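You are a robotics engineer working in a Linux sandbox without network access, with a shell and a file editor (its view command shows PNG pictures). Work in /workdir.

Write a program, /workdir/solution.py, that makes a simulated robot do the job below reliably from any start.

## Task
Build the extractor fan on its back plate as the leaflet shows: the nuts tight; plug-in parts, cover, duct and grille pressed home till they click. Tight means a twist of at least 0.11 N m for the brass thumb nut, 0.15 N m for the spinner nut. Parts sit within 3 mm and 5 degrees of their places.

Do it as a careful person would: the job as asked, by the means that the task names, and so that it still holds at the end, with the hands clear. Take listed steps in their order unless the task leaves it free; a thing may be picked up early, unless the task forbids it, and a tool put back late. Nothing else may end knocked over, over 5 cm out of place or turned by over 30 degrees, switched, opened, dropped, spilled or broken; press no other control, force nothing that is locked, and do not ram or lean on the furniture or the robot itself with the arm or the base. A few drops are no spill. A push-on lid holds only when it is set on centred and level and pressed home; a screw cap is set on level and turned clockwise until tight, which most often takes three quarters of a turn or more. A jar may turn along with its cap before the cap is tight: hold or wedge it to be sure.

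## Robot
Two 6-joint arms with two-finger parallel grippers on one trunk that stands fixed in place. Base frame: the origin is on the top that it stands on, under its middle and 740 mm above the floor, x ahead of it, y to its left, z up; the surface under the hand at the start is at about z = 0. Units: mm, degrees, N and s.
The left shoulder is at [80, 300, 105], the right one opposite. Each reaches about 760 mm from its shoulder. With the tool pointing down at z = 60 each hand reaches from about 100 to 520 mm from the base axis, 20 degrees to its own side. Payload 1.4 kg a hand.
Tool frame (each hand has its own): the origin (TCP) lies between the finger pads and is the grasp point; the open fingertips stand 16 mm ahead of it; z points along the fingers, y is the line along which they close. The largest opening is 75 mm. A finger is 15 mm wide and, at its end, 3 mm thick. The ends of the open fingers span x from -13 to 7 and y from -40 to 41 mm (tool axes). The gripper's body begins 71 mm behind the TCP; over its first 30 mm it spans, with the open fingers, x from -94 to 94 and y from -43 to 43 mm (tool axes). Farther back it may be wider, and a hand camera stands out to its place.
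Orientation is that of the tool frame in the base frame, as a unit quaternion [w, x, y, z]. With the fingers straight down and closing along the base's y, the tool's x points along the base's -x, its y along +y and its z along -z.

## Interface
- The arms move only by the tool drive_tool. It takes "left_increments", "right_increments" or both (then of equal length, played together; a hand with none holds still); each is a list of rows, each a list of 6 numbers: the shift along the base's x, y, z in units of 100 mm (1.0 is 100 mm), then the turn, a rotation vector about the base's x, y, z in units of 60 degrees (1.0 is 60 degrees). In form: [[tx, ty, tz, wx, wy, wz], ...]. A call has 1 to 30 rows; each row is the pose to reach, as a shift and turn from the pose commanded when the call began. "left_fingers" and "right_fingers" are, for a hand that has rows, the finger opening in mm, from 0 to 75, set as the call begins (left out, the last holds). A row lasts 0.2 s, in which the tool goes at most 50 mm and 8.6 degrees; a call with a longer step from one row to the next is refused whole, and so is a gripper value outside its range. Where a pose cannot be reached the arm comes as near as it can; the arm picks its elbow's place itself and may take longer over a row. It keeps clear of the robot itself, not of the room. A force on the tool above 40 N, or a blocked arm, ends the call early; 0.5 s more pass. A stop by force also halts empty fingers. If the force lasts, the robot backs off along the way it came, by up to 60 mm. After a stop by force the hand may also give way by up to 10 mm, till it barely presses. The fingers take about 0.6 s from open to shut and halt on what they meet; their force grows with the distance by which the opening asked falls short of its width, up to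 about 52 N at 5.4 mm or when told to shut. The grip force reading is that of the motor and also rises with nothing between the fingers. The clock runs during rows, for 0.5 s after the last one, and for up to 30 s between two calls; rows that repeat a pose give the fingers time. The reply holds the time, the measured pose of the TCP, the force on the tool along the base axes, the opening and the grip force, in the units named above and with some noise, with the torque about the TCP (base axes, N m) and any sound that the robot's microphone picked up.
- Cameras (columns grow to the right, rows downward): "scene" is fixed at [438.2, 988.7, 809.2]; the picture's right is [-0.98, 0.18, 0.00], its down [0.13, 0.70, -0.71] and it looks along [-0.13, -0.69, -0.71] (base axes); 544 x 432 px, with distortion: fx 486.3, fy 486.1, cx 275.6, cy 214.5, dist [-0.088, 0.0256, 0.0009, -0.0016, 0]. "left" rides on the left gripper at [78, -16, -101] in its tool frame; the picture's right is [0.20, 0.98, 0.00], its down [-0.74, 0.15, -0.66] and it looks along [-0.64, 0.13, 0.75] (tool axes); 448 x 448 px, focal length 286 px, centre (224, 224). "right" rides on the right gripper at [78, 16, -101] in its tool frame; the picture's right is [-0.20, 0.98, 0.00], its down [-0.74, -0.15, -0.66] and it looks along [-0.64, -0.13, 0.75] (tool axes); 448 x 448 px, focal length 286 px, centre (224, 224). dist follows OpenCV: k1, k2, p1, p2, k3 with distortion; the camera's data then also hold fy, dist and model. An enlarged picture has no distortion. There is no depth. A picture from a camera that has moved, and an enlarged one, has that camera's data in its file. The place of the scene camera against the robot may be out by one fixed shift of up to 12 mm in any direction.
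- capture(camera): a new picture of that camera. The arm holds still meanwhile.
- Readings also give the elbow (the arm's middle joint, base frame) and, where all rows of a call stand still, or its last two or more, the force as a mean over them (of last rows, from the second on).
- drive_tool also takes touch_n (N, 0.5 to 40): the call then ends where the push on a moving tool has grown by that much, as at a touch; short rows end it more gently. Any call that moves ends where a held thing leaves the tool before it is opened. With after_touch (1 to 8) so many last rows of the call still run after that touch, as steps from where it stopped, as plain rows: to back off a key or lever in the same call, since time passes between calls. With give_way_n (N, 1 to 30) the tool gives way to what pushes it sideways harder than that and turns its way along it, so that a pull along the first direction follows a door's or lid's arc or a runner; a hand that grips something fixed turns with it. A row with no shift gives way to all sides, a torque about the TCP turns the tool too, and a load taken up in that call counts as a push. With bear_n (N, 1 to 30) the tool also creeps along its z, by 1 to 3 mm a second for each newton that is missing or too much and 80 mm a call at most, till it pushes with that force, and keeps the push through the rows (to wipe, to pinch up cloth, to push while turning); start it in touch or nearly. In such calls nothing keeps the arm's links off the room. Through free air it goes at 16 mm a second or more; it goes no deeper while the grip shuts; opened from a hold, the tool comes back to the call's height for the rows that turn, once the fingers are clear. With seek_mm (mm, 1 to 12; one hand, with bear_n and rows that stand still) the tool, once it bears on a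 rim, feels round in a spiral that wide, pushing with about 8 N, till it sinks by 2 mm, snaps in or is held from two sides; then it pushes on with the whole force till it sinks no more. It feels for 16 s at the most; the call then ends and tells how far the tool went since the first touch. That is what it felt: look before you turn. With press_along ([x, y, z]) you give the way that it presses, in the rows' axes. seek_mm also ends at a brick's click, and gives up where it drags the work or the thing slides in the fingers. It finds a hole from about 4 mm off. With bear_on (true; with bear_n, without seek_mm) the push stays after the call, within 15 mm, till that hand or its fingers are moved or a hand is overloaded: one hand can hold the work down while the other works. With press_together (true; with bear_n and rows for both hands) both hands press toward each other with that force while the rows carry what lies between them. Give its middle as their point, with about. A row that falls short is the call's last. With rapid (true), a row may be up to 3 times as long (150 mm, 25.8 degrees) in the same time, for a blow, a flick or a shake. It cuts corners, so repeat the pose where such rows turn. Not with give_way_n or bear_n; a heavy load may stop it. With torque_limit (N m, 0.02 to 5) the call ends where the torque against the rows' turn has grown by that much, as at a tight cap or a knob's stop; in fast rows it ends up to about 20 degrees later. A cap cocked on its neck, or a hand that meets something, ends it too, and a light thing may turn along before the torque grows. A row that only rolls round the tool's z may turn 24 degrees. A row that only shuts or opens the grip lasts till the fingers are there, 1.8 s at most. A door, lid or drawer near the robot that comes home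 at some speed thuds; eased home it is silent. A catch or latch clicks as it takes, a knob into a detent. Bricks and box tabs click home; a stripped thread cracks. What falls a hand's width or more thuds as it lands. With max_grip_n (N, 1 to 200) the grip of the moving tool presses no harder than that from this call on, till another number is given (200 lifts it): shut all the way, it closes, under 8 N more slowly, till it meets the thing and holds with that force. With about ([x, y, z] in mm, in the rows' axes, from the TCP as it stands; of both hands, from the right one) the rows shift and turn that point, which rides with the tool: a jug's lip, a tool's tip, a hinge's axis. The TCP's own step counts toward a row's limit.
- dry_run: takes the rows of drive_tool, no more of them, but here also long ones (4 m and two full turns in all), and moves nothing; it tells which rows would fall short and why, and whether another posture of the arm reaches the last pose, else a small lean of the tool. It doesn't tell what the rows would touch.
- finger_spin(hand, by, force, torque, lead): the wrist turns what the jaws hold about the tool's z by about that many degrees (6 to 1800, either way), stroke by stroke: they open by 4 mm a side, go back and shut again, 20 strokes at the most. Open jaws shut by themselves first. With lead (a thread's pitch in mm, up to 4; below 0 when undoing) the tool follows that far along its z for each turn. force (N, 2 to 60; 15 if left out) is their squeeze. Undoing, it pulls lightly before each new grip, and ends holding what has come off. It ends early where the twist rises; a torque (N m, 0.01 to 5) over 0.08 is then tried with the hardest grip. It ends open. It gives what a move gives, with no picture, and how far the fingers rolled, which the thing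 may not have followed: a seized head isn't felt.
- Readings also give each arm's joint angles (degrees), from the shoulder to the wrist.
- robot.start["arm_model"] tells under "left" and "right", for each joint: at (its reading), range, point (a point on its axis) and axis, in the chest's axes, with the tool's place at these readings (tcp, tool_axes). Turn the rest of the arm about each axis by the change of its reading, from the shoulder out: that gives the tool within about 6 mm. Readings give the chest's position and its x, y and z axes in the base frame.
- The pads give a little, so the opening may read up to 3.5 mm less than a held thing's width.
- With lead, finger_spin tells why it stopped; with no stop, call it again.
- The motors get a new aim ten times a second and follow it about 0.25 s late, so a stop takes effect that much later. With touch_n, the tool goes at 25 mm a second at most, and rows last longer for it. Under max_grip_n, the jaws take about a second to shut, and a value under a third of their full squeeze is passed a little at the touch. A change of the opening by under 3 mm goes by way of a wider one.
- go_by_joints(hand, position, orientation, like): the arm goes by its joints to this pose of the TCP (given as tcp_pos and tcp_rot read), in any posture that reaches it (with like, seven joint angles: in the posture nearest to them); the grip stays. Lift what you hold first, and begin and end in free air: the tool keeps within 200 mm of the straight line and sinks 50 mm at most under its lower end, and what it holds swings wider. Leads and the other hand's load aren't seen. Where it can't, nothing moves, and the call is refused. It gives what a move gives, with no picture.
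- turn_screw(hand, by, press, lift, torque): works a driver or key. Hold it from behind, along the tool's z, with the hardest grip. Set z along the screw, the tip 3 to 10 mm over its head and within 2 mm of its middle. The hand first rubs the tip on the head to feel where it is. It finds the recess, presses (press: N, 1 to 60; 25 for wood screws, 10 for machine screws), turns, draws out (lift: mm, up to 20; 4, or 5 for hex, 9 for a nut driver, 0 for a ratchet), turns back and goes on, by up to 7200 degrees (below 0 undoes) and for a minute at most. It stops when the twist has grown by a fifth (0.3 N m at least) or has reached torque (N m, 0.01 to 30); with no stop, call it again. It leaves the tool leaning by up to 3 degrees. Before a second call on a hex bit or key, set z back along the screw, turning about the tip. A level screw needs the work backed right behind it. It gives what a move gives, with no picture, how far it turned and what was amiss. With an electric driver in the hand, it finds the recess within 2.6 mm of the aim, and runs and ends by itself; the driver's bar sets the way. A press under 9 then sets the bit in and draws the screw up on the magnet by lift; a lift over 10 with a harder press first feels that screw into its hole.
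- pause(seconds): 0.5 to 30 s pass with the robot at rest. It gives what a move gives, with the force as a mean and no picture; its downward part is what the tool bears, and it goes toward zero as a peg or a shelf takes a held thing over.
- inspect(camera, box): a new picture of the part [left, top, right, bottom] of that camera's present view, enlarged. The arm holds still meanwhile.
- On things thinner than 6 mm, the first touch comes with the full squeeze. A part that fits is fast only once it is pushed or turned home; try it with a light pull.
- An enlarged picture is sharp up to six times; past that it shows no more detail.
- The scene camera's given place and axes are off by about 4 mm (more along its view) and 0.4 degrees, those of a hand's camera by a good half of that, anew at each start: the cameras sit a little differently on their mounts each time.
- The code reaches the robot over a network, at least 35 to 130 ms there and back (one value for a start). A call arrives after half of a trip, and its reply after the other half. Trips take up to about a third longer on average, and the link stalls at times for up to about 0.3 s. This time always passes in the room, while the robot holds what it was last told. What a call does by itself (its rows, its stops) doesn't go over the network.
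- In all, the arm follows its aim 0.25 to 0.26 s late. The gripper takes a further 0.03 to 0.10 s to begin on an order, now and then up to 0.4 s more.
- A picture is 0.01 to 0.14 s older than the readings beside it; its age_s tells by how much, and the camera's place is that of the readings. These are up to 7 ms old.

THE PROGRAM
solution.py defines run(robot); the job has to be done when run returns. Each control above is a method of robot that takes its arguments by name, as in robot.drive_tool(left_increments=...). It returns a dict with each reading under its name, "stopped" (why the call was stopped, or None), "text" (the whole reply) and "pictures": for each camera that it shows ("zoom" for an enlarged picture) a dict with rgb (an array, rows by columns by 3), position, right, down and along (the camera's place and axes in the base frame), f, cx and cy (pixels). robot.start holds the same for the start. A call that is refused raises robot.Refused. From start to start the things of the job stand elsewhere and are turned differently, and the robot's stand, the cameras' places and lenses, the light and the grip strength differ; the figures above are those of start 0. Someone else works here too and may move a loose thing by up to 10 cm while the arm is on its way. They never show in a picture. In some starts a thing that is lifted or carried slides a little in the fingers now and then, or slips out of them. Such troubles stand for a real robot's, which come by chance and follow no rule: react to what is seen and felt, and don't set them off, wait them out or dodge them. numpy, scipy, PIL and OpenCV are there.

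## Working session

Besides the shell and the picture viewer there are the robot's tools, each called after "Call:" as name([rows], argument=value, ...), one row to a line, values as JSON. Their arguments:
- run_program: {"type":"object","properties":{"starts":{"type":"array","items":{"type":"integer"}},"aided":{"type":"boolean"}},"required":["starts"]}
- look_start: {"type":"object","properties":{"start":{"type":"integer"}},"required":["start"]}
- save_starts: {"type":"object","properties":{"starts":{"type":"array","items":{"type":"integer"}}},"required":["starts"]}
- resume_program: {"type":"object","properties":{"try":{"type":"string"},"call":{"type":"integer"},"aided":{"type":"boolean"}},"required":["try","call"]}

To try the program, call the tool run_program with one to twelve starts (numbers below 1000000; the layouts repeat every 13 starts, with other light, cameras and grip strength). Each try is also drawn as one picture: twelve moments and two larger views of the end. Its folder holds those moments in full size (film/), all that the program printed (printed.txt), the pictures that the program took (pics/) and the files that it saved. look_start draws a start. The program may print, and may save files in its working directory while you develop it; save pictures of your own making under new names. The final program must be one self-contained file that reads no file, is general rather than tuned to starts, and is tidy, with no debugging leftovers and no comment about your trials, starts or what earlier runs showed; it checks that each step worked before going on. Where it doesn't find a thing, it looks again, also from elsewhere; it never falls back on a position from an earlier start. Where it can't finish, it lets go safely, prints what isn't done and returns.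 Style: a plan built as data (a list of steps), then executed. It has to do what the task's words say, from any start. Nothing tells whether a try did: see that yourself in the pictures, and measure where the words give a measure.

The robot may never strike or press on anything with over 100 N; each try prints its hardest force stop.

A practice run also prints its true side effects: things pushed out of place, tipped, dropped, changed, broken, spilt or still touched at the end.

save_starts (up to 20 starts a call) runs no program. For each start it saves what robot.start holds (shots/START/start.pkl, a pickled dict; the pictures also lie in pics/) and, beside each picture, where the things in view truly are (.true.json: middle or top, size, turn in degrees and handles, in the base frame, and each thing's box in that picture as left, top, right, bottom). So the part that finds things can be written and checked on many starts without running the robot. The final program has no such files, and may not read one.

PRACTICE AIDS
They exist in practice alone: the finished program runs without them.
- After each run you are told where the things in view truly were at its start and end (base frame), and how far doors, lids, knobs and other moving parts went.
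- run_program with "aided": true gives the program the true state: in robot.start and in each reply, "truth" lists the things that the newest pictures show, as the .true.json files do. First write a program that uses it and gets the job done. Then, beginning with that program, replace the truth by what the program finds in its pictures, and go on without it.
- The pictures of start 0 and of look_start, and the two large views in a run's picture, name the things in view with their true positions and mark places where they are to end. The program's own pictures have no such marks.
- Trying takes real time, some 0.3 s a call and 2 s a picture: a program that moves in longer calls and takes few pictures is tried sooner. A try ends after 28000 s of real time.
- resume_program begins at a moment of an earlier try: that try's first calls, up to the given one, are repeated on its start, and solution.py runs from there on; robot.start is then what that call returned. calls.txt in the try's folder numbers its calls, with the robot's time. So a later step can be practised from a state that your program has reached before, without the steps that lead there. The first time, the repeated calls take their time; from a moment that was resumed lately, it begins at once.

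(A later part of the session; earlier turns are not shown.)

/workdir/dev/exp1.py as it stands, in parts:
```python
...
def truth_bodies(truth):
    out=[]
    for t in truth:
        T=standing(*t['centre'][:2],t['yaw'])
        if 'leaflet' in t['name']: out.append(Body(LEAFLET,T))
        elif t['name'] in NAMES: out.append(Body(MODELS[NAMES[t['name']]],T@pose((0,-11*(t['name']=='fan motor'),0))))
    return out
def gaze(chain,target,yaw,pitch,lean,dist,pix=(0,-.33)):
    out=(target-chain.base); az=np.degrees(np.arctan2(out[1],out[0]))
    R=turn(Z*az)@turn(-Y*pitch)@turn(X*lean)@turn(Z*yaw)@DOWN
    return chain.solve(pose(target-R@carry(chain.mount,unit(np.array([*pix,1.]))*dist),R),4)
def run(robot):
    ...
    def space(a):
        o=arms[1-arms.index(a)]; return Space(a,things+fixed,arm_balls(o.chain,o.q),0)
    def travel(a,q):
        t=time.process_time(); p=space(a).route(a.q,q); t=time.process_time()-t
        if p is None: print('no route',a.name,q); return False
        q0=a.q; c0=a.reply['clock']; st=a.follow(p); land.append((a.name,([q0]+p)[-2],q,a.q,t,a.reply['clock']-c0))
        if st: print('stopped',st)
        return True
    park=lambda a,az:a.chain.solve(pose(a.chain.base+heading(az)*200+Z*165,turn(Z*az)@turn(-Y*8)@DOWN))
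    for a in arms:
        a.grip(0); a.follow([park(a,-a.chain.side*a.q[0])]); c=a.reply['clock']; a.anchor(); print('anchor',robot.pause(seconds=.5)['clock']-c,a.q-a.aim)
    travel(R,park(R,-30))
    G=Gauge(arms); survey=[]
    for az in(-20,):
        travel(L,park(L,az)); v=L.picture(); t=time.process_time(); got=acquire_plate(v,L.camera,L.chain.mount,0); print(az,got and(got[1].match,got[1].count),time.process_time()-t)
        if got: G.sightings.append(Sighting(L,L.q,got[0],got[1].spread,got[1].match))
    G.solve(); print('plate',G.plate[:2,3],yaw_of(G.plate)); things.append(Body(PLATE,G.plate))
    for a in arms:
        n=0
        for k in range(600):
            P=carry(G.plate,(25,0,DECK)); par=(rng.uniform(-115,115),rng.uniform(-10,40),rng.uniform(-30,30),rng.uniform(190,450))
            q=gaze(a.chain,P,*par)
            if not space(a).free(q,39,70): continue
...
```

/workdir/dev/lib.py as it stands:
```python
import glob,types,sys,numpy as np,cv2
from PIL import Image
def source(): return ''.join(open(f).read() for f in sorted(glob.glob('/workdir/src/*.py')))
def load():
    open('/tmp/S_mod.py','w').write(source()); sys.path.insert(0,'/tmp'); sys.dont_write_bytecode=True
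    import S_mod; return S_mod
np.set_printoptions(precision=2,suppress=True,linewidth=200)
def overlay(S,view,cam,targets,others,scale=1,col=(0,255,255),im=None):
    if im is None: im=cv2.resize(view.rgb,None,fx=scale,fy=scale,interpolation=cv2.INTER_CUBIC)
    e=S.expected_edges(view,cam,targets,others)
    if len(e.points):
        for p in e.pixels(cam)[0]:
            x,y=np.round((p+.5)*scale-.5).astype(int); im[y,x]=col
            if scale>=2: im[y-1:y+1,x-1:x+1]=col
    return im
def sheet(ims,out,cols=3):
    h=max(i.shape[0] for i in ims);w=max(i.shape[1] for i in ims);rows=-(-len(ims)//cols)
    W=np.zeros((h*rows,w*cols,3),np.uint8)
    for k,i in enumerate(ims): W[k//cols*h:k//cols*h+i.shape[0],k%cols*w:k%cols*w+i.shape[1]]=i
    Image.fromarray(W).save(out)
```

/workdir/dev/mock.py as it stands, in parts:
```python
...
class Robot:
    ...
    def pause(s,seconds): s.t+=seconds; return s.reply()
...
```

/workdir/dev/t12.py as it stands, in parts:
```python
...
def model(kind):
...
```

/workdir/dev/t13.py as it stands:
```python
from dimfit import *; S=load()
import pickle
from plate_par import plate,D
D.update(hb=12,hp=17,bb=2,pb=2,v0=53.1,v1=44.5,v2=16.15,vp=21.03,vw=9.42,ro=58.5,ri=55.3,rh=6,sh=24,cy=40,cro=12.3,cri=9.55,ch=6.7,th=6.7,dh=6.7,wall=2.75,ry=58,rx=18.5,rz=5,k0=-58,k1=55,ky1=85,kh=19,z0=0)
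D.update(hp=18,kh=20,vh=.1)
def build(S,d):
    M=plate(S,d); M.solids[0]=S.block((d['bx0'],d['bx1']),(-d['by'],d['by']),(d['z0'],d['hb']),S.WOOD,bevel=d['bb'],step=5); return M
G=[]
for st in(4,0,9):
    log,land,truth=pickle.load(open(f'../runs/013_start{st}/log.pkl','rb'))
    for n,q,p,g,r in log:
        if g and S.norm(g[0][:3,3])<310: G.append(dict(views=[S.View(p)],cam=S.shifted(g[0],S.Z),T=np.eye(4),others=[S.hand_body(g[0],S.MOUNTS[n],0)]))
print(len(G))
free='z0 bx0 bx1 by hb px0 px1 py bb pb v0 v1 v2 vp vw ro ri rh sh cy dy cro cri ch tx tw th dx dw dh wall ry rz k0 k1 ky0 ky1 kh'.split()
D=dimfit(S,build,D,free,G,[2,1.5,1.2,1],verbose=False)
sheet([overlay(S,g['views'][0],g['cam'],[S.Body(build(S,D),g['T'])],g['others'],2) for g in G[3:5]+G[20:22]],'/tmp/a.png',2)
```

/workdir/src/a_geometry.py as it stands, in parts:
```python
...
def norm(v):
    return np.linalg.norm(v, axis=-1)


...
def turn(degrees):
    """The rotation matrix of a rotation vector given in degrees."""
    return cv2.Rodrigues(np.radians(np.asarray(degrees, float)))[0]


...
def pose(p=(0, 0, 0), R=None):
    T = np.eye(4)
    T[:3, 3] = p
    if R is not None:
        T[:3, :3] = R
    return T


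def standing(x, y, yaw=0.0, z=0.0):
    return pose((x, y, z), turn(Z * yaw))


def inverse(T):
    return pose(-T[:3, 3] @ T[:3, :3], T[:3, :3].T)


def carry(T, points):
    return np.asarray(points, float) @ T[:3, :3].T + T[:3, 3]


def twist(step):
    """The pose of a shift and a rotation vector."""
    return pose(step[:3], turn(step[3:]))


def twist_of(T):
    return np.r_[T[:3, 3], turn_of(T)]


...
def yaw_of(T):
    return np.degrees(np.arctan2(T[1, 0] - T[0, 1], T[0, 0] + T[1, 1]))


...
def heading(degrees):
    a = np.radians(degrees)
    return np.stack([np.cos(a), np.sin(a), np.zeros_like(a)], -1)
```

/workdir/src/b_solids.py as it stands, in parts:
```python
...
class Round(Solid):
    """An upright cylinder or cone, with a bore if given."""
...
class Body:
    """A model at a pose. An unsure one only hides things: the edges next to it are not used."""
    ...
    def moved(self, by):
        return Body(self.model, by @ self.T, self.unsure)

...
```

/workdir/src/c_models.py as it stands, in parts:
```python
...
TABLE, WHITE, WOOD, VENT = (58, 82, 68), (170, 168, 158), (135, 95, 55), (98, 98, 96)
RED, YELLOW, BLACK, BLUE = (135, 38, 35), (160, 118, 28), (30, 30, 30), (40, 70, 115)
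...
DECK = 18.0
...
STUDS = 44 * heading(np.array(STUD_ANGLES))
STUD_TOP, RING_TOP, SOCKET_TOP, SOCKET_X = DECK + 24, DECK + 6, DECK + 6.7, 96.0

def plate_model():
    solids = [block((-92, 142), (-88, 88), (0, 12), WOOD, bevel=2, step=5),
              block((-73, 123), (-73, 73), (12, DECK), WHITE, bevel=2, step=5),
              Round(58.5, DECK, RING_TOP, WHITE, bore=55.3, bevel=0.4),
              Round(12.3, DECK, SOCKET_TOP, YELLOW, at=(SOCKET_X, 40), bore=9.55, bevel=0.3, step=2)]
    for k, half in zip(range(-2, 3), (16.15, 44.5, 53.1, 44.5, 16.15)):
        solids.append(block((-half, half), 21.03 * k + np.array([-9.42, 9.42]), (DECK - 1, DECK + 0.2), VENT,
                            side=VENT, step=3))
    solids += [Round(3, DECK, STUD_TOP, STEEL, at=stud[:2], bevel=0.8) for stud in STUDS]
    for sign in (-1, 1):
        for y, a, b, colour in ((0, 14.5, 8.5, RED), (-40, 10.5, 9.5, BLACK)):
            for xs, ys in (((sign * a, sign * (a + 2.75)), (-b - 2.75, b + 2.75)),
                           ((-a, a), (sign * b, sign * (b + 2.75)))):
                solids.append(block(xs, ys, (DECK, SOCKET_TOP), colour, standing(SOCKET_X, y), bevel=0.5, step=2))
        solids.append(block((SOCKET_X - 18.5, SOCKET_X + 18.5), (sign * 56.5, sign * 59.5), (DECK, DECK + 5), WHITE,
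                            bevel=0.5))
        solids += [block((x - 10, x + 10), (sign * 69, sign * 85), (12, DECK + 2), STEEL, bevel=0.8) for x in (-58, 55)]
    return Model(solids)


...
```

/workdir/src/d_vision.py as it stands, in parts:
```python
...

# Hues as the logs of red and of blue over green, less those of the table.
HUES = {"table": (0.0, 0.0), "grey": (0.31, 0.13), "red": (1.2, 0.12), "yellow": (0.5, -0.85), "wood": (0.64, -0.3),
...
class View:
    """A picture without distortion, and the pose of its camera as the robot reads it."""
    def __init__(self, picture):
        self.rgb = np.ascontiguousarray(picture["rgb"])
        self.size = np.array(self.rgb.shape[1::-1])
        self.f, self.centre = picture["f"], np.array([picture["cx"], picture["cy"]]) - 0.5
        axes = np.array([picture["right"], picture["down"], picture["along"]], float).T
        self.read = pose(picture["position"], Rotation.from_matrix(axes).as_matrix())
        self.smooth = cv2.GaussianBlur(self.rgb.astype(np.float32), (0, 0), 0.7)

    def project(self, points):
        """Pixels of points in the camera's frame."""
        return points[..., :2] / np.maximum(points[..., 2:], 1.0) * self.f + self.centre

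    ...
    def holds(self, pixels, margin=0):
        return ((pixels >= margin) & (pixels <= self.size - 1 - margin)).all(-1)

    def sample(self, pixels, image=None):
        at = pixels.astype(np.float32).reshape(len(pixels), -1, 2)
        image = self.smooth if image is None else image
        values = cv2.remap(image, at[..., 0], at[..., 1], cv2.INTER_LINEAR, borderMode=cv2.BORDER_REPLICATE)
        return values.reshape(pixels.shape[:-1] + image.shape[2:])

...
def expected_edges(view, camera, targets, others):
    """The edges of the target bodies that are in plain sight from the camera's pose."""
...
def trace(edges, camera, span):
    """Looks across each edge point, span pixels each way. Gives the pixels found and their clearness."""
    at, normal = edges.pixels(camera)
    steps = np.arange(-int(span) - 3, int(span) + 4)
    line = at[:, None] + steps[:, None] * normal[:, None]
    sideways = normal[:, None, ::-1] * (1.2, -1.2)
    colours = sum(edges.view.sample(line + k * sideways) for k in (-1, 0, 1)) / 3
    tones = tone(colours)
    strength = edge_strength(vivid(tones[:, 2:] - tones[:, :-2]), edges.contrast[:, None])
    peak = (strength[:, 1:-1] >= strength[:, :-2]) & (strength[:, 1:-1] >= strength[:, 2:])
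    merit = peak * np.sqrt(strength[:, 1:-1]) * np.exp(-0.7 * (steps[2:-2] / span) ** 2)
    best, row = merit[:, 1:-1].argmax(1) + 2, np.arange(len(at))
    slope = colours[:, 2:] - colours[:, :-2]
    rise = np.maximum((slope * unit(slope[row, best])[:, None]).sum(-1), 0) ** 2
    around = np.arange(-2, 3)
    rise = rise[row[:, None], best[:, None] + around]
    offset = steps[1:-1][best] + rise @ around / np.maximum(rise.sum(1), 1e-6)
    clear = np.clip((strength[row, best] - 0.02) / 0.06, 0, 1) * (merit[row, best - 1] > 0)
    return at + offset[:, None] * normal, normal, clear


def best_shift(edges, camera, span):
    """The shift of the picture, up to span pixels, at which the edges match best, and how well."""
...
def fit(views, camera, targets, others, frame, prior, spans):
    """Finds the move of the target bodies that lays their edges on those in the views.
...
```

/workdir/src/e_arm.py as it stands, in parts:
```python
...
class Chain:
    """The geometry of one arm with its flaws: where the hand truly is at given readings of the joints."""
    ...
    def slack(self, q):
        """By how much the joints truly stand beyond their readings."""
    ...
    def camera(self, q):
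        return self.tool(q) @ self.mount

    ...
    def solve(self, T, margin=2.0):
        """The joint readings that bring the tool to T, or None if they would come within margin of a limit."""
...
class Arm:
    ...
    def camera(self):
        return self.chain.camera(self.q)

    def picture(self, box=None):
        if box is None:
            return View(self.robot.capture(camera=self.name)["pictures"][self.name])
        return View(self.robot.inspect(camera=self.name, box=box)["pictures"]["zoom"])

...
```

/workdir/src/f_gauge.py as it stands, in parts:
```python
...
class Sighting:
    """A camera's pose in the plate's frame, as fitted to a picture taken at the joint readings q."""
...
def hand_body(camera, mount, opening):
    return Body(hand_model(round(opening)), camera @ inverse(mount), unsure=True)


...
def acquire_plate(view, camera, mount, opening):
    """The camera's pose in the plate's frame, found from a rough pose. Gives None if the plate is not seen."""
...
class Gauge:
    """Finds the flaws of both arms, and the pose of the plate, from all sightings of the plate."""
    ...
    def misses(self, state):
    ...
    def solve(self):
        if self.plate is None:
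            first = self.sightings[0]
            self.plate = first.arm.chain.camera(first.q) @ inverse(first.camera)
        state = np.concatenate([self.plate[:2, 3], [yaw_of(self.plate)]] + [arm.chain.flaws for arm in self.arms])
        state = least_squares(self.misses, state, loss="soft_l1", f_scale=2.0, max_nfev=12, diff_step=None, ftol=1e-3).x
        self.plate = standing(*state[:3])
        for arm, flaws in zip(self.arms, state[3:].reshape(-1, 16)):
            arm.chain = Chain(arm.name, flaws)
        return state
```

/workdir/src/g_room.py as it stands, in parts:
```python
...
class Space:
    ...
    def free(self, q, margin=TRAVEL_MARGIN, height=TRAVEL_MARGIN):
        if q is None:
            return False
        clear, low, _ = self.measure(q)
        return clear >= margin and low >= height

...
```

```bash
cd /workdir; python3 - <<'E'
s=open('src/d_vision.py').read()
s=s.replace('''        self.smooth = cv2.GaussianBlur(self.rgb.astype(np.float32), (0, 0), 0.7)
''','''        self.smooth = cv2.GaussianBlur(self.rgb.astype(np.float32), (0, 0), 0.7)
        self.light = cv2.GaussianBlur((self.rgb / np.float32(128)) ** GAMMA, (0, 0), 0.7)
''')
s=s.replace('''    colours = sum(edges.view.sample(line + k * sideways) for k in (-1, 0, 1)) / 3
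''','''    colours, light = (sum(edges.view.sample(line + k * sideways, image) for k in (-1, 0, 1)) / 3
                      for image in (edges.view.smooth, edges.view.light))
''').replace("slope = colours[:, 2:] - colours[:, :-2]","slope = light[:, 2:] - light[:, :-2]").replace("np.maximum(rise.sum(1), 1e-6)","np.maximum(rise.sum(1), 1e-12)")
s=s.replace('''# Hues as''','''GAMMA = 2.2

# Hues as''')
open('src/d_vision.py','w').write(s)
E
cd dev; sed -i 's/^import pickle/import pickle,sys; S.GAMMA=float(sys.argv[1])/' t13.py; (python3 t13.py 2.2 & python3 t13.py 1.6; wait)
```

```text
49
match 0.93 z0=-0.22(0.10) bx0=-91.99(0.08) bx1=142.00(0.04) by=88.04(0.04) hb=12.45(0.06) px0=-72.70(0.06) px1=122.78(0.04) py=72.73(0.04) bb=2.38(0.14) pb=1.76(0.09) v0=52.95(0.09) v1=44.26(0.04) v2=15.95(0.04) vp=21.06(0.02) vw=9.13(0.01) ro=58.98(0.04) ri=55.09(0.03) rh=5.59(0.05) sh=23.73(0.08) cy=39.89(0.04) dy=-39.96(0.03) cro=12.30(0.03) cri=9.44(0.04) ch=6.02(0.07) tx=14.46(0.03) tw=8.45(0.02) th=6.45(0.05) dx=10.45(0.02) dw=9.45(0.03) dh=6.48(0.05) wall=2.87(0.03) ry=58.09(0.05) rz=4.64(0.08) k0=-57.89(0.07) k1=55.07(0.04) ky0=69.09(0.04) ky1=85.21(0.04) kh=19.84(0.05)
49
match 0.94 z0=-0.15(0.10) bx0=-92.04(0.08) bx1=142.01(0.04) by=88.05(0.04) hb=12.29(0.06) px0=-72.78(0.06) px1=122.83(0.03) py=72.79(0.04) bb=2.09(0.14) pb=1.85(0.09) v0=52.95(0.09) v1=44.26(0.04) v2=15.93(0.04) vp=21.06(0.02) vw=9.11(0.01) ro=58.99(0.04) ri=55.07(0.03) rh=5.55(0.05) sh=23.69(0.08) cy=39.94(0.04) dy=-39.96(0.03) cro=12.29(0.03) cri=9.34(0.03) ch=5.86(0.07) tx=14.47(0.02) tw=8.45(2.00) th=6.37(0.04) dx=10.46(0.02) dw=9.46(0.02) dh=6.38(0.05) wall=2.84(2.00) ry=58.07(0.05) rz=4.56(0.09) k0=-57.92(0.07) k1=55.07(0.04) ky0=69.09(0.04) ky1=85.20(0.04) kh=19.81(0.05)
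```

```bash
cd /workdir; python3 - <<'E'
s=open('src/d_vision.py').read()
s=s.replace('''        self.light = cv2.GaussianBlur((self.rgb / np.float32(128)) ** GAMMA, (0, 0), 0.7)
''','')
s=s.replace('''    colours, light = (sum(edges.view.sample(line + k * sideways, image) for k in (-1, 0, 1)) / 3
                      for image in (edges.view.smooth, edges.view.light))
''','''    colours = sum(edges.view.sample(line + k * sideways) for k in (-1, 0, 1)) / 3
''').replace("slope = light[:, 2:] - light[:, :-2]","slope = colours[:, 2:] - colours[:, :-2]").replace('GAMMA = 2.2\n\n','')
open('src/d_vision.py','w').write(s)
s=open('src/c_models.py').read()
s=s.replace("DECK + 6.7, 96.0","DECK + 6.3, 96.0").replace("Round(58.5, DECK, RING_TOP, WHITE, bore=55.3, bevel=0.4)","Round(58.9, DECK, RING_TOP - 0.3, WHITE, bore=55.1, bevel=0.4)")
s=s.replace("Round(12.3, DECK, SOCKET_TOP, YELLOW, at=(SOCKET_X, 40), bore=9.55","Round(12.3, DECK, SOCKET_TOP - 0.3, YELLOW, at=(SOCKET_X, 40), bore=9.45")
s=s.replace("(16.15, 44.5, 53.1, 44.5, 16.15)","(16.0, 44.35, 53.0, 44.35, 16.0)").replace("21.03 * k + np.array([-9.42, 9.42]), (DECK - 1, DECK + 0.2)","21.04 * k + np.array([-9.3, 9.3]), (DECK - 1, DECK + 0.1)").replace("(DECK, DECK + 5)","(DECK, DECK + 4.6)").replace("(12, DECK + 2)","(12, DECK + 1.8)").replace("sign * 85)","sign * 85.2)")
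open('src/c_models.py','w').write(s)
E
cd dev; cat > t14.py <<'E'
from lib import *; S=load()
import pickle
for st in(4,0,9):
    f=f'../runs/013_start{st}/log.pkl'; log,land,truth=pickle.load(open(f,'rb')); out=[];M=[]
    for n,q,p,g,r in log:
        if g:
            c=g[0]; F=S.fit([S.View(p)],c,[S.Body(S.PLATE,np.eye(4))],[S.hand_body(c,S.MOUNTS[n],0)],np.eye(4),[20,20,20,4,4,4],[3,2,1.5,1]); g=(S.inverse(F.move)@c,F.spread,F.match); M.append(F.match)
        out.append((n,q,p,g,r))
    pickle.dump((out,land,truth),open(f,'wb')); print(np.mean(M))
E
python3 t14.py; python3 t12.py '' 'dir' 'base dir'
```

```text
0.8658659733565314
0.8734621930662225
0.885590534244123
 chi2 2125 [0.62 0.69 0.86 0.18 0.17 0.14]
[[-2.54  0.08 -1.81  0.83 -0.36  2.12  0.02  3.16  0.95 -2.83  1.8   0.45  1.73  0.91  1.97  0.89]
 [ 2.25  0.78 -1.53 -4.22  1.04 -2.83  0.01  1.3   2.57  2.41  1.77  1.45 -2.79 -0.12  0.51 -0.45]]
[[ 1.07  0.35 -2.39 -0.38  0.44  0.11 -0.04  3.21  0.42 -5.19 -2.25  2.34  3.48  0.41  2.36  2.6 ]
 [-1.51  0.46  1.78  2.11  0.09 -1.88  0.11 -2.08  1.48 -1.55  0.02  0.01 -2.96  0.65 -1.95 -1.99]]
[[ 2.23  0.61 -2.62 -2.24 -0.2   0.52 -0.21  2.58  1.7  -0.96  1.05  0.85  3.26 -1.55  2.63  1.87]
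 [-2.75  1.32  0.1   4.15  1.84 -3.18 -0.17 -0.61  1.29 -1.59 -0.45 -3.44  0.83 -0.93  0.32 -0.06]]
dir chi2 1642 [0.58 0.49 0.77 0.18 0.17 0.12]
[[-2.64 -0.01 -1.05  0.74 -0.34  2.13  0.07  2.11  1.23 -2.31 -0.11 -0.7  -0.46 -0.27  0.08 -0.44  1.9   0.71  1.45  0.88  1.86  0.77]
 [ 2.31  1.04 -1.58 -4.19  1.01 -2.88 -0.01  0.86  3.38  3.7  -0.86 -0.18 -0.21 -0.51 -0.06 -0.25  1.8   1.73 -3.01 -0.3   0.41 -0.55]]
[[ 0.91  0.39 -2.3  -0.42  0.43  0.07 -0.13  3.15 -0.21 -4.47 -0.32  0.3  -0.07 -0.18  0.11 -0.26 -2.23  2.5   3.24  0.42  2.34  2.58]
 [-1.48  0.9   1.6   2.21  0.11 -1.95  0.   -2.53  2.06 -0.94 -1.35  0.36  0.29 -0.34 -0.99 -0.42 -0.04  0.5  -3.08  0.56 -1.47 -1.56]]
[[ 2.01  0.7  -2.71 -2.28 -0.14  0.54 -0.31  2.85  0.84  1.3  -0.24  0.2  -0.72 -0.47  0.69  0.36  1.12  1.09  2.96 -1.03  2.44  1.67]
 [-2.73  1.82 -0.29  4.22  1.8  -3.38 -0.33 -0.91  2.75 -1.79 -1.97 -0.01  0.18 -0.52 -1.15 -0.85 -0.58 -3.41  1.51 -0.57  0.69  0.28]]
base dir chi2 624 [0.43 0.36 0.34 0.1  0.08 0.08]
[[-2.56  0.14  0.17  0.83 -0.65  2.14  0.14  0.34  1.32  1.94 -0.31 -0.17 -0.2  -0.3  -0.16 -0.32  2.34  2.04  0.57  1.1   1.17  0.03  0.46  0.38 -2.02  1.8  -3.02  0.03]
 [ 2.23 -0.2  -0.58 -4.62  0.61 -2.49  0.3   1.1   1.17  3.64 -0.66 -0.09 -0.12 -0.22  0.17 -0.15  1.3   1.51 -3.21 -0.7   0.75 -0.07 -0.46 -0.38  2.08 -3.71 -1.76  0.02]]
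[[ 1.39  0.51 -0.6  -0.51  0.08  0.45  0.09  1.05  0.22  0.92 -0.47  0.25  0.07 -0.36 -0.29 -0.25 -1.7   3.25  2.76 -0.03  2.03  2.11 -0.26  1.91 -0.64  1.52 -4.15 -0.01]
 [-1.36  0.02  0.08  2.36 -0.53 -1.19  0.27  0.68  2.54  3.04 -1.19 -0.22 -0.28  0.05 -0.63 -0.43 -0.49  0.92 -3.46 -0.23 -1.41 -1.27  0.26 -1.91 -1.02 -3.83 -3.86 -0.01]]
[[ 2.72 -0.09 -0.66 -2.6  -0.51  0.77  0.16  0.58  0.78  1.47 -0.44  0.07  0.14 -0.26  0.47 -0.36  1.66  2.62  1.83 -0.88  2.35  1.4  -0.52  0.59  0.11  2.79 -1.35 -0.03]
 [-2.77  0.31  0.75  4.25  1.19 -2.34  0.27 -0.62  2.87  4.38 -1.68 -0.14  0.11 -0.02 -0.63 -0.47 -1.02 -1.09 -0.62 -1.12  0.89  0.73  0.52 -0.59 -3.03 -3.88 -4.85 -0.03]]
```

```bash
cd /workdir; python3 - <<'E'
s=open('dev/exp1.py').read()
s=s[:s.index("    for a in arms:\n        n=0")]
s+='''    def shot(a,q,tag,P=None):
        q0=a.q
        if not travel(a,q): return
        v=a.picture(); d=np.sign(land[-1][2]-land[-1][1]); got=None
        if tag=='plate':
            c=inverse(G.plate)@a.camera; got=acquire_plate(v,a.camera,a.chain.mount,0)
            if got: G.sightings.append(Sighting(a,a.q,got[0],got[1].spread,got[1].match))
        log.append((a.name,a.q,d,tag,dict(rgb=v.rgb,f=v.f,cx=224,cy=224,position=v.read[:3,3],right=v.read[:3,0],down=v.read[:3,1],along=v.read[:3,2]),got and(got[0],got[1].spread),a.camera))
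        return True
    for a in arms:
        n=len(G.sightings); c=a.chain
        for k in range(600):
            P=carry(G.plate,(25,0,DECK)); par=(rng.uniform(-115,115),rng.uniform(-10,40),rng.uniform(-30,30),rng.uniform(190,330))
            q=gaze(a.chain,P,*par,pix=(0,-.45))
            if not space(a).free(q,39,70): continue
            cam=a.chain.camera(q)
            if (cam[2,3]-17)/norm(cam[:3,3]-P)<.6: continue
            shot(a,q,'plate')
            if len(G.sightings)-n in(1,3,7): G.solve()
            if len(G.sightings)-n>=7: break
        parts=sorted([b for b in things if b.model not in(PLATE,LEAFLET) and norm(b.T[:3,3]-c.base)<640],key=lambda b:np.arctan2(*(b.T[:3,3]-c.base)[1::-1]))
        for b in parts:
            n=0
            for k in range(200):
                par=(rng.uniform(-115,115),rng.uniform(-10,40),rng.uniform(-20,20),rng.uniform(170,260)+b.model.reach)
                q=gaze(a.chain,b.middle,*par)
                if not space(a).free(q,39,50): continue
                if (a.chain.camera(q)[2,3]-17)/par[3]<.6: continue
                n+=bool(shot(a,q,'part'))
                if n>=2: break
        travel(a,park(a,30*a.chain.side))
    pickle.dump((log,robot.start['truth'],G.plate),open('log.pkl','wb'))
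'''
s=s.replace("; print('anchor',robot.pause(seconds=.5)['clock']-c,a.q-a.aim)","").replace("; print(az,got and(got[1].match,got[1].count),time.process_time()-t)","")
open('dev/exp2.py','w').write(s)
E
cp dev/exp2.py solution.py; python3 dev/mock.py 4 | cut -c1-200
```

```text
plate [388.46 213.02] -90.89033291616894
mock done: sim 381.99999999998914 calls 94 real 60.983826637268066 [array([-0.78, -0.21,  2.  ,  0.79, -1.97, -0.01, -0.75,  0.18, -1.93,  0.29,  0.28,  1.89,  0.38,  0.06, -0.18,  0.27]), array([-2.3
```

Call:
run_program(starts=[17,22], aided=true)

```text
start 17: the program ran to its end; ended at 451 s after 164 calls; force stops 0; side effects: none; picture: runs/014_start17/film.png
truly, at the start (base frame, mm): motor grommet middle [439.0, 341.0, 5.0], turned 10.0 degrees; motor grommet middle [379.0, 416.0, 5.0], turned 18.0 degrees; fan motor middle [120.0, -8.0, 39.0], turned 154.0 degrees; impeller middle [459.0, -1.0, 15.0], turned 180.0 degrees; brass thumb nut middle [278.0, -38.0, 11.0], turned 77.0 degrees; brass thumb nut middle [280.0, -176.0, 11.0], turned 101.0 degrees; brass thumb nut middle [101.0, 134.0, 11.0], turned -10.0 degrees; spinner nut middle [345.0, -160.0, 10.0], turned 105.0 degrees; motor capacitor middle [280.0, 68.0, 16.0], turned 81.0 degrees; timer module middle [517.0, 86.0, 15.0], turned -21.0 degrees; damp sensor middle [633.0, -142.0, 13.0], turned -95.0 degrees; wiring cover middle [452.0, -134.0, 21.0], turned -93.0 degrees; fan duct middle [488.0, 490.0, 46.0], turned -9.0 degrees; fan grille middle [219.0, 571.0, 12.0], turned 62.0 degrees; fan leaflet middle [711.0, 186.0, 133.0], turned -89.0 degrees
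truly, at the end (base frame, mm): motor grommet middle [271.0, 340.0, 5.0], turned 106.0 degrees; motor grommet middle [439.0, 341.0, 5.0], turned 10.0 degrees; motor grommet middle [379.0, 416.0, 5.0], turned 18.0 degrees; fan motor middle [120.0, -8.0, 39.0], turned 154.0 degrees; impeller middle [459.0, -1.0, 15.0], turned 180.0 degrees; brass thumb nut middle [278.0, -38.0, 11.0], turned 77.0 degrees; brass thumb nut middle [280.0, -176.0, 11.0], turned 101.0 degrees; brass thumb nut middle [101.0, 134.0, 11.0], turned -10.0 degrees; spinner nut middle [345.0, -160.0, 10.0], turned 105.0 degrees; motor capacitor middle [280.0, 68.0, 16.0], turned 81.0 degrees; timer module middle [517.0, 86.0, 15.0], turned -21.0 degrees; damp sensor middle [633.0, -142.0, 13.0], turned -95.0 degrees; wiring cover middle [452.0, -134.0, 21.0], turned -93.0 degrees; fan duct middle [488.0, 490.0, 46.0], turned -9.0 degrees; fan grille middle [219.0, 571.0, 12.0], turned 62.0 degrees
plate [379.39 214.51] -91.84700097718006

start 22: the program ran to its end; ended at 446 s after 160 calls; force stops 0; side effects: none; picture: runs/014_start22/film.png
truly, at the start (base frame, mm): motor grommet middle [422.0, 301.0, 5.0], turned 180.0 degrees; motor grommet middle [533.0, 183.0, 5.0], turned 163.0 degrees; motor grommet middle [173.0, -4.0, 5.0], turned -51.0 degrees; fan motor middle [347.0, 349.0, 39.0], turned 109.0 degrees; impeller middle [363.0, -139.0, 15.0], turned 71.0 degrees; brass thumb nut middle [307.0, 178.0, 11.0], turned -27.0 degrees; brass thumb nut middle [397.0, 250.0, 11.0], turned 116.0 degrees; brass thumb nut middle [217.0, -10.0, 11.0], turned -74.0 degrees; spinner nut middle [292.0, 231.0, 10.0], turned 161.0 degrees; motor capacitor middle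 [110.0, 120.0, 16.0], turned 104.0 degrees; timer module middle [290.0, -18.0, 15.0], turned -90.0 degrees; damp sensor middle [220.0, 163.0, 13.0], turned 15.0 degrees; wiring cover middle [140.0, -120.0, 21.0], turned -67.0 degrees; fan duct middle [712.0, 193.0, 46.0], turned -47.0 degrees; fan grille middle [492.0, 429.0, 12.0], turned -28.0 degrees; fan leaflet middle [620.0, -186.0, 133.0], turned -137.0 degrees
truly, at the end (base frame, mm): motor grommet middle [422.0, 301.0, 5.0], turned 180.0 degrees; motor grommet middle [533.0, 183.0, 5.0], turned 163.0 degrees; motor grommet middle [173.0, -4.0, 5.0], turned -51.0 degrees; fan motor middle [347.0, 349.0, 39.0], turned 109.0 degrees; impeller middle [363.0, -139.0, 15.0], turned 71.0 degrees; brass thumb nut middle [307.0, 178.0, 11.0], turned -27.0 degrees; brass thumb nut middle [397.0, 250.0, 11.0], turned 116.0 degrees; brass thumb nut middle [217.0, -10.0, 11.0], turned -74.0 degrees; spinner nut middle [292.0, 231.0, 10.0], turned 161.0 degrees; motor capacitor middle [110.0, 120.0, 16.0], turned 104.0 degrees; timer module middle [290.0, -18.0, 15.0], turned -90.0 degrees; damp sensor middle [220.0, 163.0, 13.0], turned 15.0 degrees; wiring cover middle [140.0, -120.0, 21.0], turned -67.0 degrees; fan duct middle [712.0, 193.0, 46.0], turned -47.0 degrees; fan grille middle [492.0, 429.0, 12.0], turned -28.0 degrees; fan leaflet middle [620.0, -186.0, 133.0], turned -137.0 degrees
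plate [415.76 103.86] -135.86191827774013
```

```bash
cd /workdir; stat -c '%y %n' runs/014_start*/pics/0{01,05}_* runs/014_start*/log.pkl | cut -c12-19,36-; cd dev; cat > t15.py <<'E'
from lib import *; from mock import S,truth_bodies
import pickle,json
out={}
for st in(17,22):
    log,_,plate=pickle.load(open(f'../runs/014_start{st}/log.pkl','rb'))
    bodies=truth_bodies(json.load(open(f'../shots/{st%13}/pics/000_scene.true.json'))['things'])
    rows=[]
    arms={n:type('A',(),dict(name=n,chain=S.Chain(n)))() for n in('left','right')}; G=S.Gauge(list(arms.values()))
    G.sightings=[S.Sighting(arms[n],q,*got,1) for n,q,d,tag,p,got,c in log if got]; G.solve(); G.solve()
    for n,q,d,tag,p,got,c in log:
        if got: rows.append((n,q,d,'plate',got))
        v=S.View(p); cam=arms[n].chain.camera(q); hand=S.hand_body(cam,arms[n].chain.mount,0)
        for i,b in enumerate(bodies):
            if b.model in(S.LEAFLET,S.MODELS['impeller'],S.MODELS['motor']): continue
            loc=S.carry(S.inverse(cam),b.middle)
            if loc[2]<50 or S.norm(loc)>380 or not v.holds(v.project(loc),30): continue
            oth=[hand]+[x for x in bodies if x is not b]
            e=S.expected_edges(v,cam,[b],oth); full=S.expected_edges(v,cam,[b],[])
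            if len(e.points)<max(20,.9*len(full.points)): continue
            sh,m=S.best_shift(e,cam,28*v.f/loc[2]); mv=S.pose(cam[:3,:3]@[*(sh*loc[2]/v.f),0]); b2=b.moved(mv)
            F=S.fit([v],cam,[b2],[hand],S.pose(b2.middle),[5,5,5,.3,.3,2],[3,2,1.5,1])
            if F.match>.75: rows.append((n,q,d,'part',(i,b.middle,S.carry(S.inverse(cam),S.carry(F.move,b2.middle)))))
    out[st]=rows; print(st,len(rows))
pickle.dump(out,open('/tmp/ba.pkl','wb'))
E
python3 t15.py; cat > t16.py <<'E'
from lib import *; S=load()
import pickle,sys
from scipy.optimize import least_squares
data=pickle.load(open('/tmp/ba.pkl','rb')); ch={n:S.Chain(n) for n in('left','right')}
def loads(c,q):
    f=np.zeros(16); f[6:10]=1; return S.Chain(c,f).slack(q)
def model(kind):
  tot=0
  for st,rows in data.items():
    def feats(q,d,L):
        F=[np.diag(np.ones(6)),np.diag(L)[:,1:5],np.diag(d)[:,:1]*.1]
        if 'gain' in kind: F.append(np.diag(np.radians(q-[0,20,80,60,90,0]))*.3)
        return np.hstack(F)
    Fs=[feats(q,d,loads(n,q)) for n,q,d,*_ in rows]; m=Fs[0].shape[1]; w=m+6+8
    def cam(n,q,F,x):
        c=ch[n]; e=x[m+6:]; T=c.camera(q+F@x[:m])@S.twist(x[m:m+6]*[1,1,1,.1,.1,.1]); B=S.pose(c.base)
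        if 'roll' in kind: T=B@S.pose(R=S.turn(S.heading(-c.side*q[0])*e[6]*.5))@S.inverse(B)@T
        if 'base' in kind: T=B@S.twist(e[:6]*[1,1,1,.5,.5,0])@S.inverse(B)@T
        return T
    def res(s,raw=False):
        P=S.inverse(S.standing(*s[:3])); o=[];a=[];b=[]; last=None
        for (n,q,d,tag,g),F in zip(rows,Fs):
            if last is None or last[0] is not q: last=(q,cam(n,q,F,s[3:].reshape(2,-1)[int(n=='right')]))
            C=last[1]
            if tag=='plate': e=S.twist_of(P@C@S.inverse(g[0])); a.append(e); o+=list(e/np.hypot(g[1],[.3,.3,.3,.05,.05,.05]))
            else: L=S.carry(S.inverse(C),g[1]); e=(L/L[2]-g[2]/g[2][2])[:2]*L[2]; b.append(e); o+=list(e/.6)
        return (np.std(a,0),np.std(b,0)) if raw else np.r_[o,s[3:]/2]
    T=ch['left'].camera(rows[0][1])@S.inverse(rows[0][4][0]); s=least_squares(res,np.r_[T[:2,3],S.yaw_of(T),np.zeros(2*w)],max_nfev=8,loss='soft_l1',f_scale=2).x
    print(kind,'chi2 %.0f'%(res(s)**2).sum(),*res(s,1),s[:3]); print(s[3:].reshape(2,-1))
for k in sys.argv[1:]: model(k)
E
(python3 t16.py none base > /tmp/o1 & python3 t16.py roll 'base roll' >/tmp/o2; wait; cat /tmp/o1 /tmp/o2)
```

```text
18:27:20 runs/014_start17/log.pkl
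18:27:09 runs/014_start22/log.pkl
17 104
22 157
none chi2 32113 [3.28 3.03 3.08 2.02 0.38 0.35] [4.65 5.16] [381.99 215.02 -91.01]
[[-0.37  0.38  0.22  0.19 -0.12  0.44  0.3   0.17  0.04  0.   -0.02  0.09  0.15  0.13 -0.08  0.04 -0.05 -0.   -0.    0.   -0.   -0.   -0.   -0.    0.  ]
 [ 1.01  0.08 -0.73 -1.05 -0.18 -0.41  0.32 -0.44 -0.06  0.03  0.15  0.28  0.15  0.14 -0.14  0.13 -0.02  0.    0.    0.    0.    0.    0.    0.    0.  ]]
none chi2 60417 [3.99 3.49 2.81 0.77 0.99 1.03] [5.14 7.1 ] [ 426.25  111.57 -136.1 ]
[[ 0.03 -0.39 -0.49 -0.39 -0.23  0.07 -0.13 -0.28 -0.    0.   -0.01  0.    0.01 -0.06 -0.    0.   -0.01 -0.   -0.   -0.    0.   -0.    0.    0.   -0.  ]
 [-1.09  0.81  1.12  0.8   0.85 -0.18  0.54  0.67  0.05 -0.   -0.01 -0.08 -0.1  -0.02  0.05 -0.03 -0.03  0.    0.    0.    0.    0.    0.    0.    0.  ]]
base chi2 29392 [1.92 1.82 5.96 1.13 0.47 0.25] [6.22 4.41] [381.73 215.37 -90.38]
[[-0.48  0.34  0.12  0.37 -0.38  0.88  0.39  0.13  0.07 -0.   -0.05  0.15  0.37  0.24 -0.16  0.09 -0.09  0.51  0.13  0.04  0.4  -0.06  0.   -0.   -0.  ]
 [ 1.05 -0.58 -0.78 -1.41  0.03 -0.73 -0.41 -0.5  -0.1   0.1   0.54  0.44  0.5   0.14 -0.38  0.17 -0.06 -0.39  0.25 -0.05  0.08 -0.39  0.    0.    0.  ]]
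base chi2 58911 [3.9  3.5  3.39 0.75 0.91 1.03] [5.14 7.02] [ 426.25  111.57 -136.09]
[[ 0.02 -0.36 -0.48 -0.39 -0.23  0.07 -0.12 -0.27 -0.    0.   -0.01  0.01  0.   -0.06  0.    0.   -0.01 -0.06 -0.01  0.02 -0.08 -0.12 -0.   -0.    0.  ]
 [-1.08  0.82  1.1   0.77  0.83 -0.18  0.57  0.66  0.05 -0.   -0.   -0.08 -0.1  -0.02  0.04 -0.03 -0.03  0.12 -0.11 -0.08 -0.35  0.16  0.    0.    0.  ]]
roll chi2 31297 [3.3  3.05 3.   1.94 0.39 0.35] [4.58 5.12] [381.99 215.02 -91.02]
[[-0.36  0.38  0.22  0.2  -0.1   0.43  0.3   0.17  0.04  0.   -0.02  0.09  0.15  0.12 -0.07  0.04 -0.05  0.   -0.    0.    0.   -0.   -0.   -0.17 -0.  ]
 [ 1.01  0.07 -0.73 -1.05 -0.19 -0.4   0.3  -0.44 -0.06  0.03  0.15  0.28  0.15  0.14 -0.13  0.12 -0.02  0.    0.    0.    0.    0.    0.   -0.35  0.  ]]
roll chi2 60326 [3.99 3.49 2.79 0.75 0.99 1.03] [5.14 7.1 ] [ 426.25  111.57 -136.1 ]
[[ 0.03 -0.39 -0.49 -0.39 -0.23  0.07 -0.13 -0.28 -0.    0.   -0.01  0.    0.01 -0.06 -0.    0.   -0.01  0.    0.   -0.    0.    0.   -0.   -0.02 -0.  ]
 [-1.09  0.81  1.12  0.8   0.85 -0.18  0.54  0.67  0.05 -0.   -0.01 -0.08 -0.1  -0.02  0.05 -0.03 -0.03  0.    0.    0.    0.    0.    0.   -0.06  0.  ]]
base roll chi2 28121 [1.93 1.82 5.72 1.09 0.45 0.26] [6.15 4.31] [381.73 215.38 -90.41]
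[[-0.45  0.34  0.11  0.38 -0.33  0.87  0.39  0.13  0.07 -0.   -0.05  0.15  0.37  0.24 -0.16  0.09 -0.09  0.51  0.12  0.04  0.45 -0.08  0.   -0.25  0.  ]
 [ 0.97 -0.58 -0.79 -1.42 -0.09 -0.71 -0.35 -0.5  -0.11  0.09  0.56  0.46  0.49  0.12 -0.37  0.18 -0.06 -0.4   0.23 -0.05  0.15 -0.35 -0.   -0.55  0.  ]]
base roll chi2 58827 [3.9  3.5  3.36 0.74 0.91 1.03] [5.14 7.02] [ 426.25  111.57 -136.09]
[[ 0.02 -0.36 -0.48 -0.39 -0.23  0.07 -0.12 -0.27 -0.    0.   -0.01  0.01  0.   -0.06  0.    0.   -0.01 -0.06 -0.01  0.02 -0.08 -0.12 -0.   -0.02 -0.  ]
 [-1.08  0.82  1.1   0.77  0.83 -0.18  0.57  0.66  0.05 -0.   -0.   -0.08 -0.1  -0.02  0.04 -0.03 -0.03  0.12 -0.11 -0.08 -0.35  0.16  0.   -0.06  0.  ]]stat: cannot statx 'runs/014_start*/pics/001_*': No such file or directory
stat: cannot statx 'runs/014_start*/pics/005_*': No such file or directory
```

```bash
cd /workdir; python3 - <<'E'
s=open('src/a_geometry.py').read()
s=s.replace("from scipy.optimize import least_squares\n","")
s+='''

def adjust(misses, state, rounds=4):
    """The state at which the misses, given in standard deviations, are least; large ones count for less."""
    for round_number in range(rounds):
        miss = misses(state)
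        J = np.stack([(misses(state + 1e-3 * d) - miss) / 1e-3 for d in np.eye(len(state))], 1)
        step, trust = np.zeros(len(state)), np.ones(len(miss))
        for _ in range(6 if round_number else 1):
            step = -np.linalg.solve(J.T @ (J * trust[:, None]) + 1e-6 * np.eye(len(state)), J.T @ (trust * miss))
            trust = 1 / (1 + ((miss + J @ step) / 4) ** 2)
        state = state + step
    return state
'''
open('src/a_geometry.py','w').write(s)
s=open('src/f_gauge.py').read()
s=s.replace('''least_squares(self.misses, state, loss="soft_l1", f_scale=2.0, max_nfev=12, diff_step=None, ftol=1e-3).x''','adjust(self.misses, state, 3)')
open('src/f_gauge.py','w').write(s)
s=open('dev/t16.py').read()
s=s.replace("s=least_squares(res,np.r_[T[:2,3],S.yaw_of(T),np.zeros(2*w)],max_nfev=8,loss='soft_l1',f_scale=2).x","s=S.adjust(res,np.r_[T[:2,3],S.yaw_of(T),np.zeros(2*w)])")
open('dev/t16.py','w').write(s)
E
cd dev; python3 t15.py; (python3 t16.py none base > /tmp/o1 & python3 t16.py roll 'base roll' >/tmp/o2; wait; cat /tmp/o1 /tmp/o2)
```

```text
17 105
22 156
none chi2 6832 [0.65 1.07 0.82 0.72 0.41 0.23] [2.88 3.4 ] [378.35 220.33 -89.67]
[[-0.52 -0.47 -1.75  0.93 -0.18  1.44  1.18  3.    3.15  2.14 -1.4  -0.39  0.93  3.87  1.64  1.35  1.03  0.    0.    0.    0.    0.    0.    0.    0.  ]
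 [ 1.48 -2.65  4.13 -4.95  0.44 -1.25  1.38 -2.35 -2.78  1.92  0.3   4.93  3.58 -4.4  -4.24 -3.87 -5.8   0.    0.    0.    0.    0.    0.    0.    0.  ]]
none chi2 12397 [1.7  2.91 1.72 0.21 0.28 0.23] [2.8  4.07] [ 424.82   96.28 -136.09]
[[ 0.84 -2.5   4.11 -3.24 -0.29  0.82  1.39 -3.48  4.06 16.27  0.28 -0.17  3.79 -2.06  0.74  1.62  1.31  0.    0.    0.    0.    0.    0.    0.    0.  ]
 [-1.28  3.94 -5.14  3.89  2.26 -2.98 -0.96  6.03 -5.55  0.63 -0.39  1.43 -1.41 -3.21  1.66  1.86  0.74  0.    0.    0.    0.    0.    0.    0.    0.  ]]
base chi2 435 [0.44 0.55 0.26 0.1  0.08 0.09] [0.57 0.67] [379.77 219.7  -89.95]
[[ -0.1    0.26   0.43   0.72  -0.59   1.79   0.48   0.2    3.22   4.38  -0.54   0.07   2.5    2.3    1.55   1.05   0.6    6.62   2.11  -1.26   0.45  -1.94   0.     0.     0.  ]
 [ -0.08  -0.56  -0.09  -4.73   0.56  -2.58   0.54   0.94   1.51   4.21  -0.48   1.44   3.52  -3.16  -1.55   1.43   0.51 -18.25   3.19   0.48  -1.3   -1.14   0.     0.     0.  ]]
base chi2 762 [0.47 0.34 0.27 0.07 0.08 0.09] [0.84 0.75] [ 424.37   99.1  -134.94]
[[ -0.23   0.16  -1.06  -2.6   -0.4    0.83   0.38   1.73   1.74   8.53  -0.7    0.44   1.55   0.17   0.06   0.43   0.12 -10.24   0.13   0.17   0.25  -1.36   0.     0.     0.  ]
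 [  0.11   0.18  -0.45   4.13   0.98  -2.29   0.46   1.62   3.18   3.57  -0.57   0.94  -0.8   -1.17   0.99   0.06  -0.52  21.04   2.07  -3.29  -1.49  -2.33   0.     0.     0.  ]]
roll chi2 5059 [0.56 1.22 1.26 0.29 0.2  0.25] [2.73 2.96] [377.97 220.03 -89.53]
[[-0.63 -0.46 -1.76  0.94 -0.36  1.53  1.19  2.97  3.47  2.2  -1.18 -0.49  0.85  3.89  1.58  1.41  1.1   0.    0.    0.    0.    0.    0.    0.42  0.  ]
 [ 0.17 -3.22  4.65 -5.29 -1.92 -1.59  1.72 -2.66 -1.88  6.23  0.32  2.3   3.61 -5.2  -5.19 -0.1  -0.91  0.    0.    0.    0.    0.    0.   -5.84  0.  ]]
roll chi2 11676 [1.77 2.97 1.35 0.21 0.16 0.28] [2.92 3.78] [ 424.77   96.01 -135.8 ]
[[ 0.51 -2.62  5.11 -3.25 -0.77  0.92  1.44 -5.31  7.81 18.36  0.49  0.36  2.81 -1.19 -0.44  0.52  0.21  0.    0.    0.    0.    0.    0.    1.74  0.  ]
 [-0.68  3.74 -5.85  4.14  3.3  -3.03 -0.85  7.05 -6.29 -3.12  0.14  1.53 -1.65 -3.12  2.28  1.77  0.64  0.    0.    0.    0.    0.    0.    2.32  0.  ]]
base roll chi2 435 [0.44 0.56 0.27 0.1  0.08 0.09] [0.57 0.66] [379.77 219.68 -89.94]
[[ -0.1    0.26   0.43   0.72  -0.61   1.8    0.48   0.2    3.25   4.39  -0.53   0.07   2.48   2.31   1.54   1.05   0.59   6.63   2.13  -1.25   0.44  -1.93   0.     0.04   0.  ]
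 [ -0.09  -0.56  -0.06  -4.74   0.52  -2.58   0.54   0.91   1.53   4.28  -0.48   1.44   3.5   -3.14  -1.55   1.42   0.51 -18.16   3.11   0.53  -1.27  -1.13   0.    -0.1    0.  ]]
base roll chi2 752 [0.43 0.34 0.27 0.07 0.08 0.1 ] [0.82 0.75] [ 424.35   99.14 -134.93]
[[ -0.25   0.11  -1.06  -2.59  -0.44   0.82   0.39   1.72   1.82   8.54  -0.68   0.46   1.54   0.18   0.02   0.38   0.07 -10.18   0.19   0.09   0.23  -1.29   0.     0.17   0.  ]
 [  0.07   0.2   -0.3    4.1    0.84  -2.29   0.47   1.39   3.46   3.91  -0.57   0.9   -0.77  -1.21   0.96   0.09  -0.48  21.44   1.95  -3.41  -1.37  -2.32   0.    -0.38   0.  ]]
```

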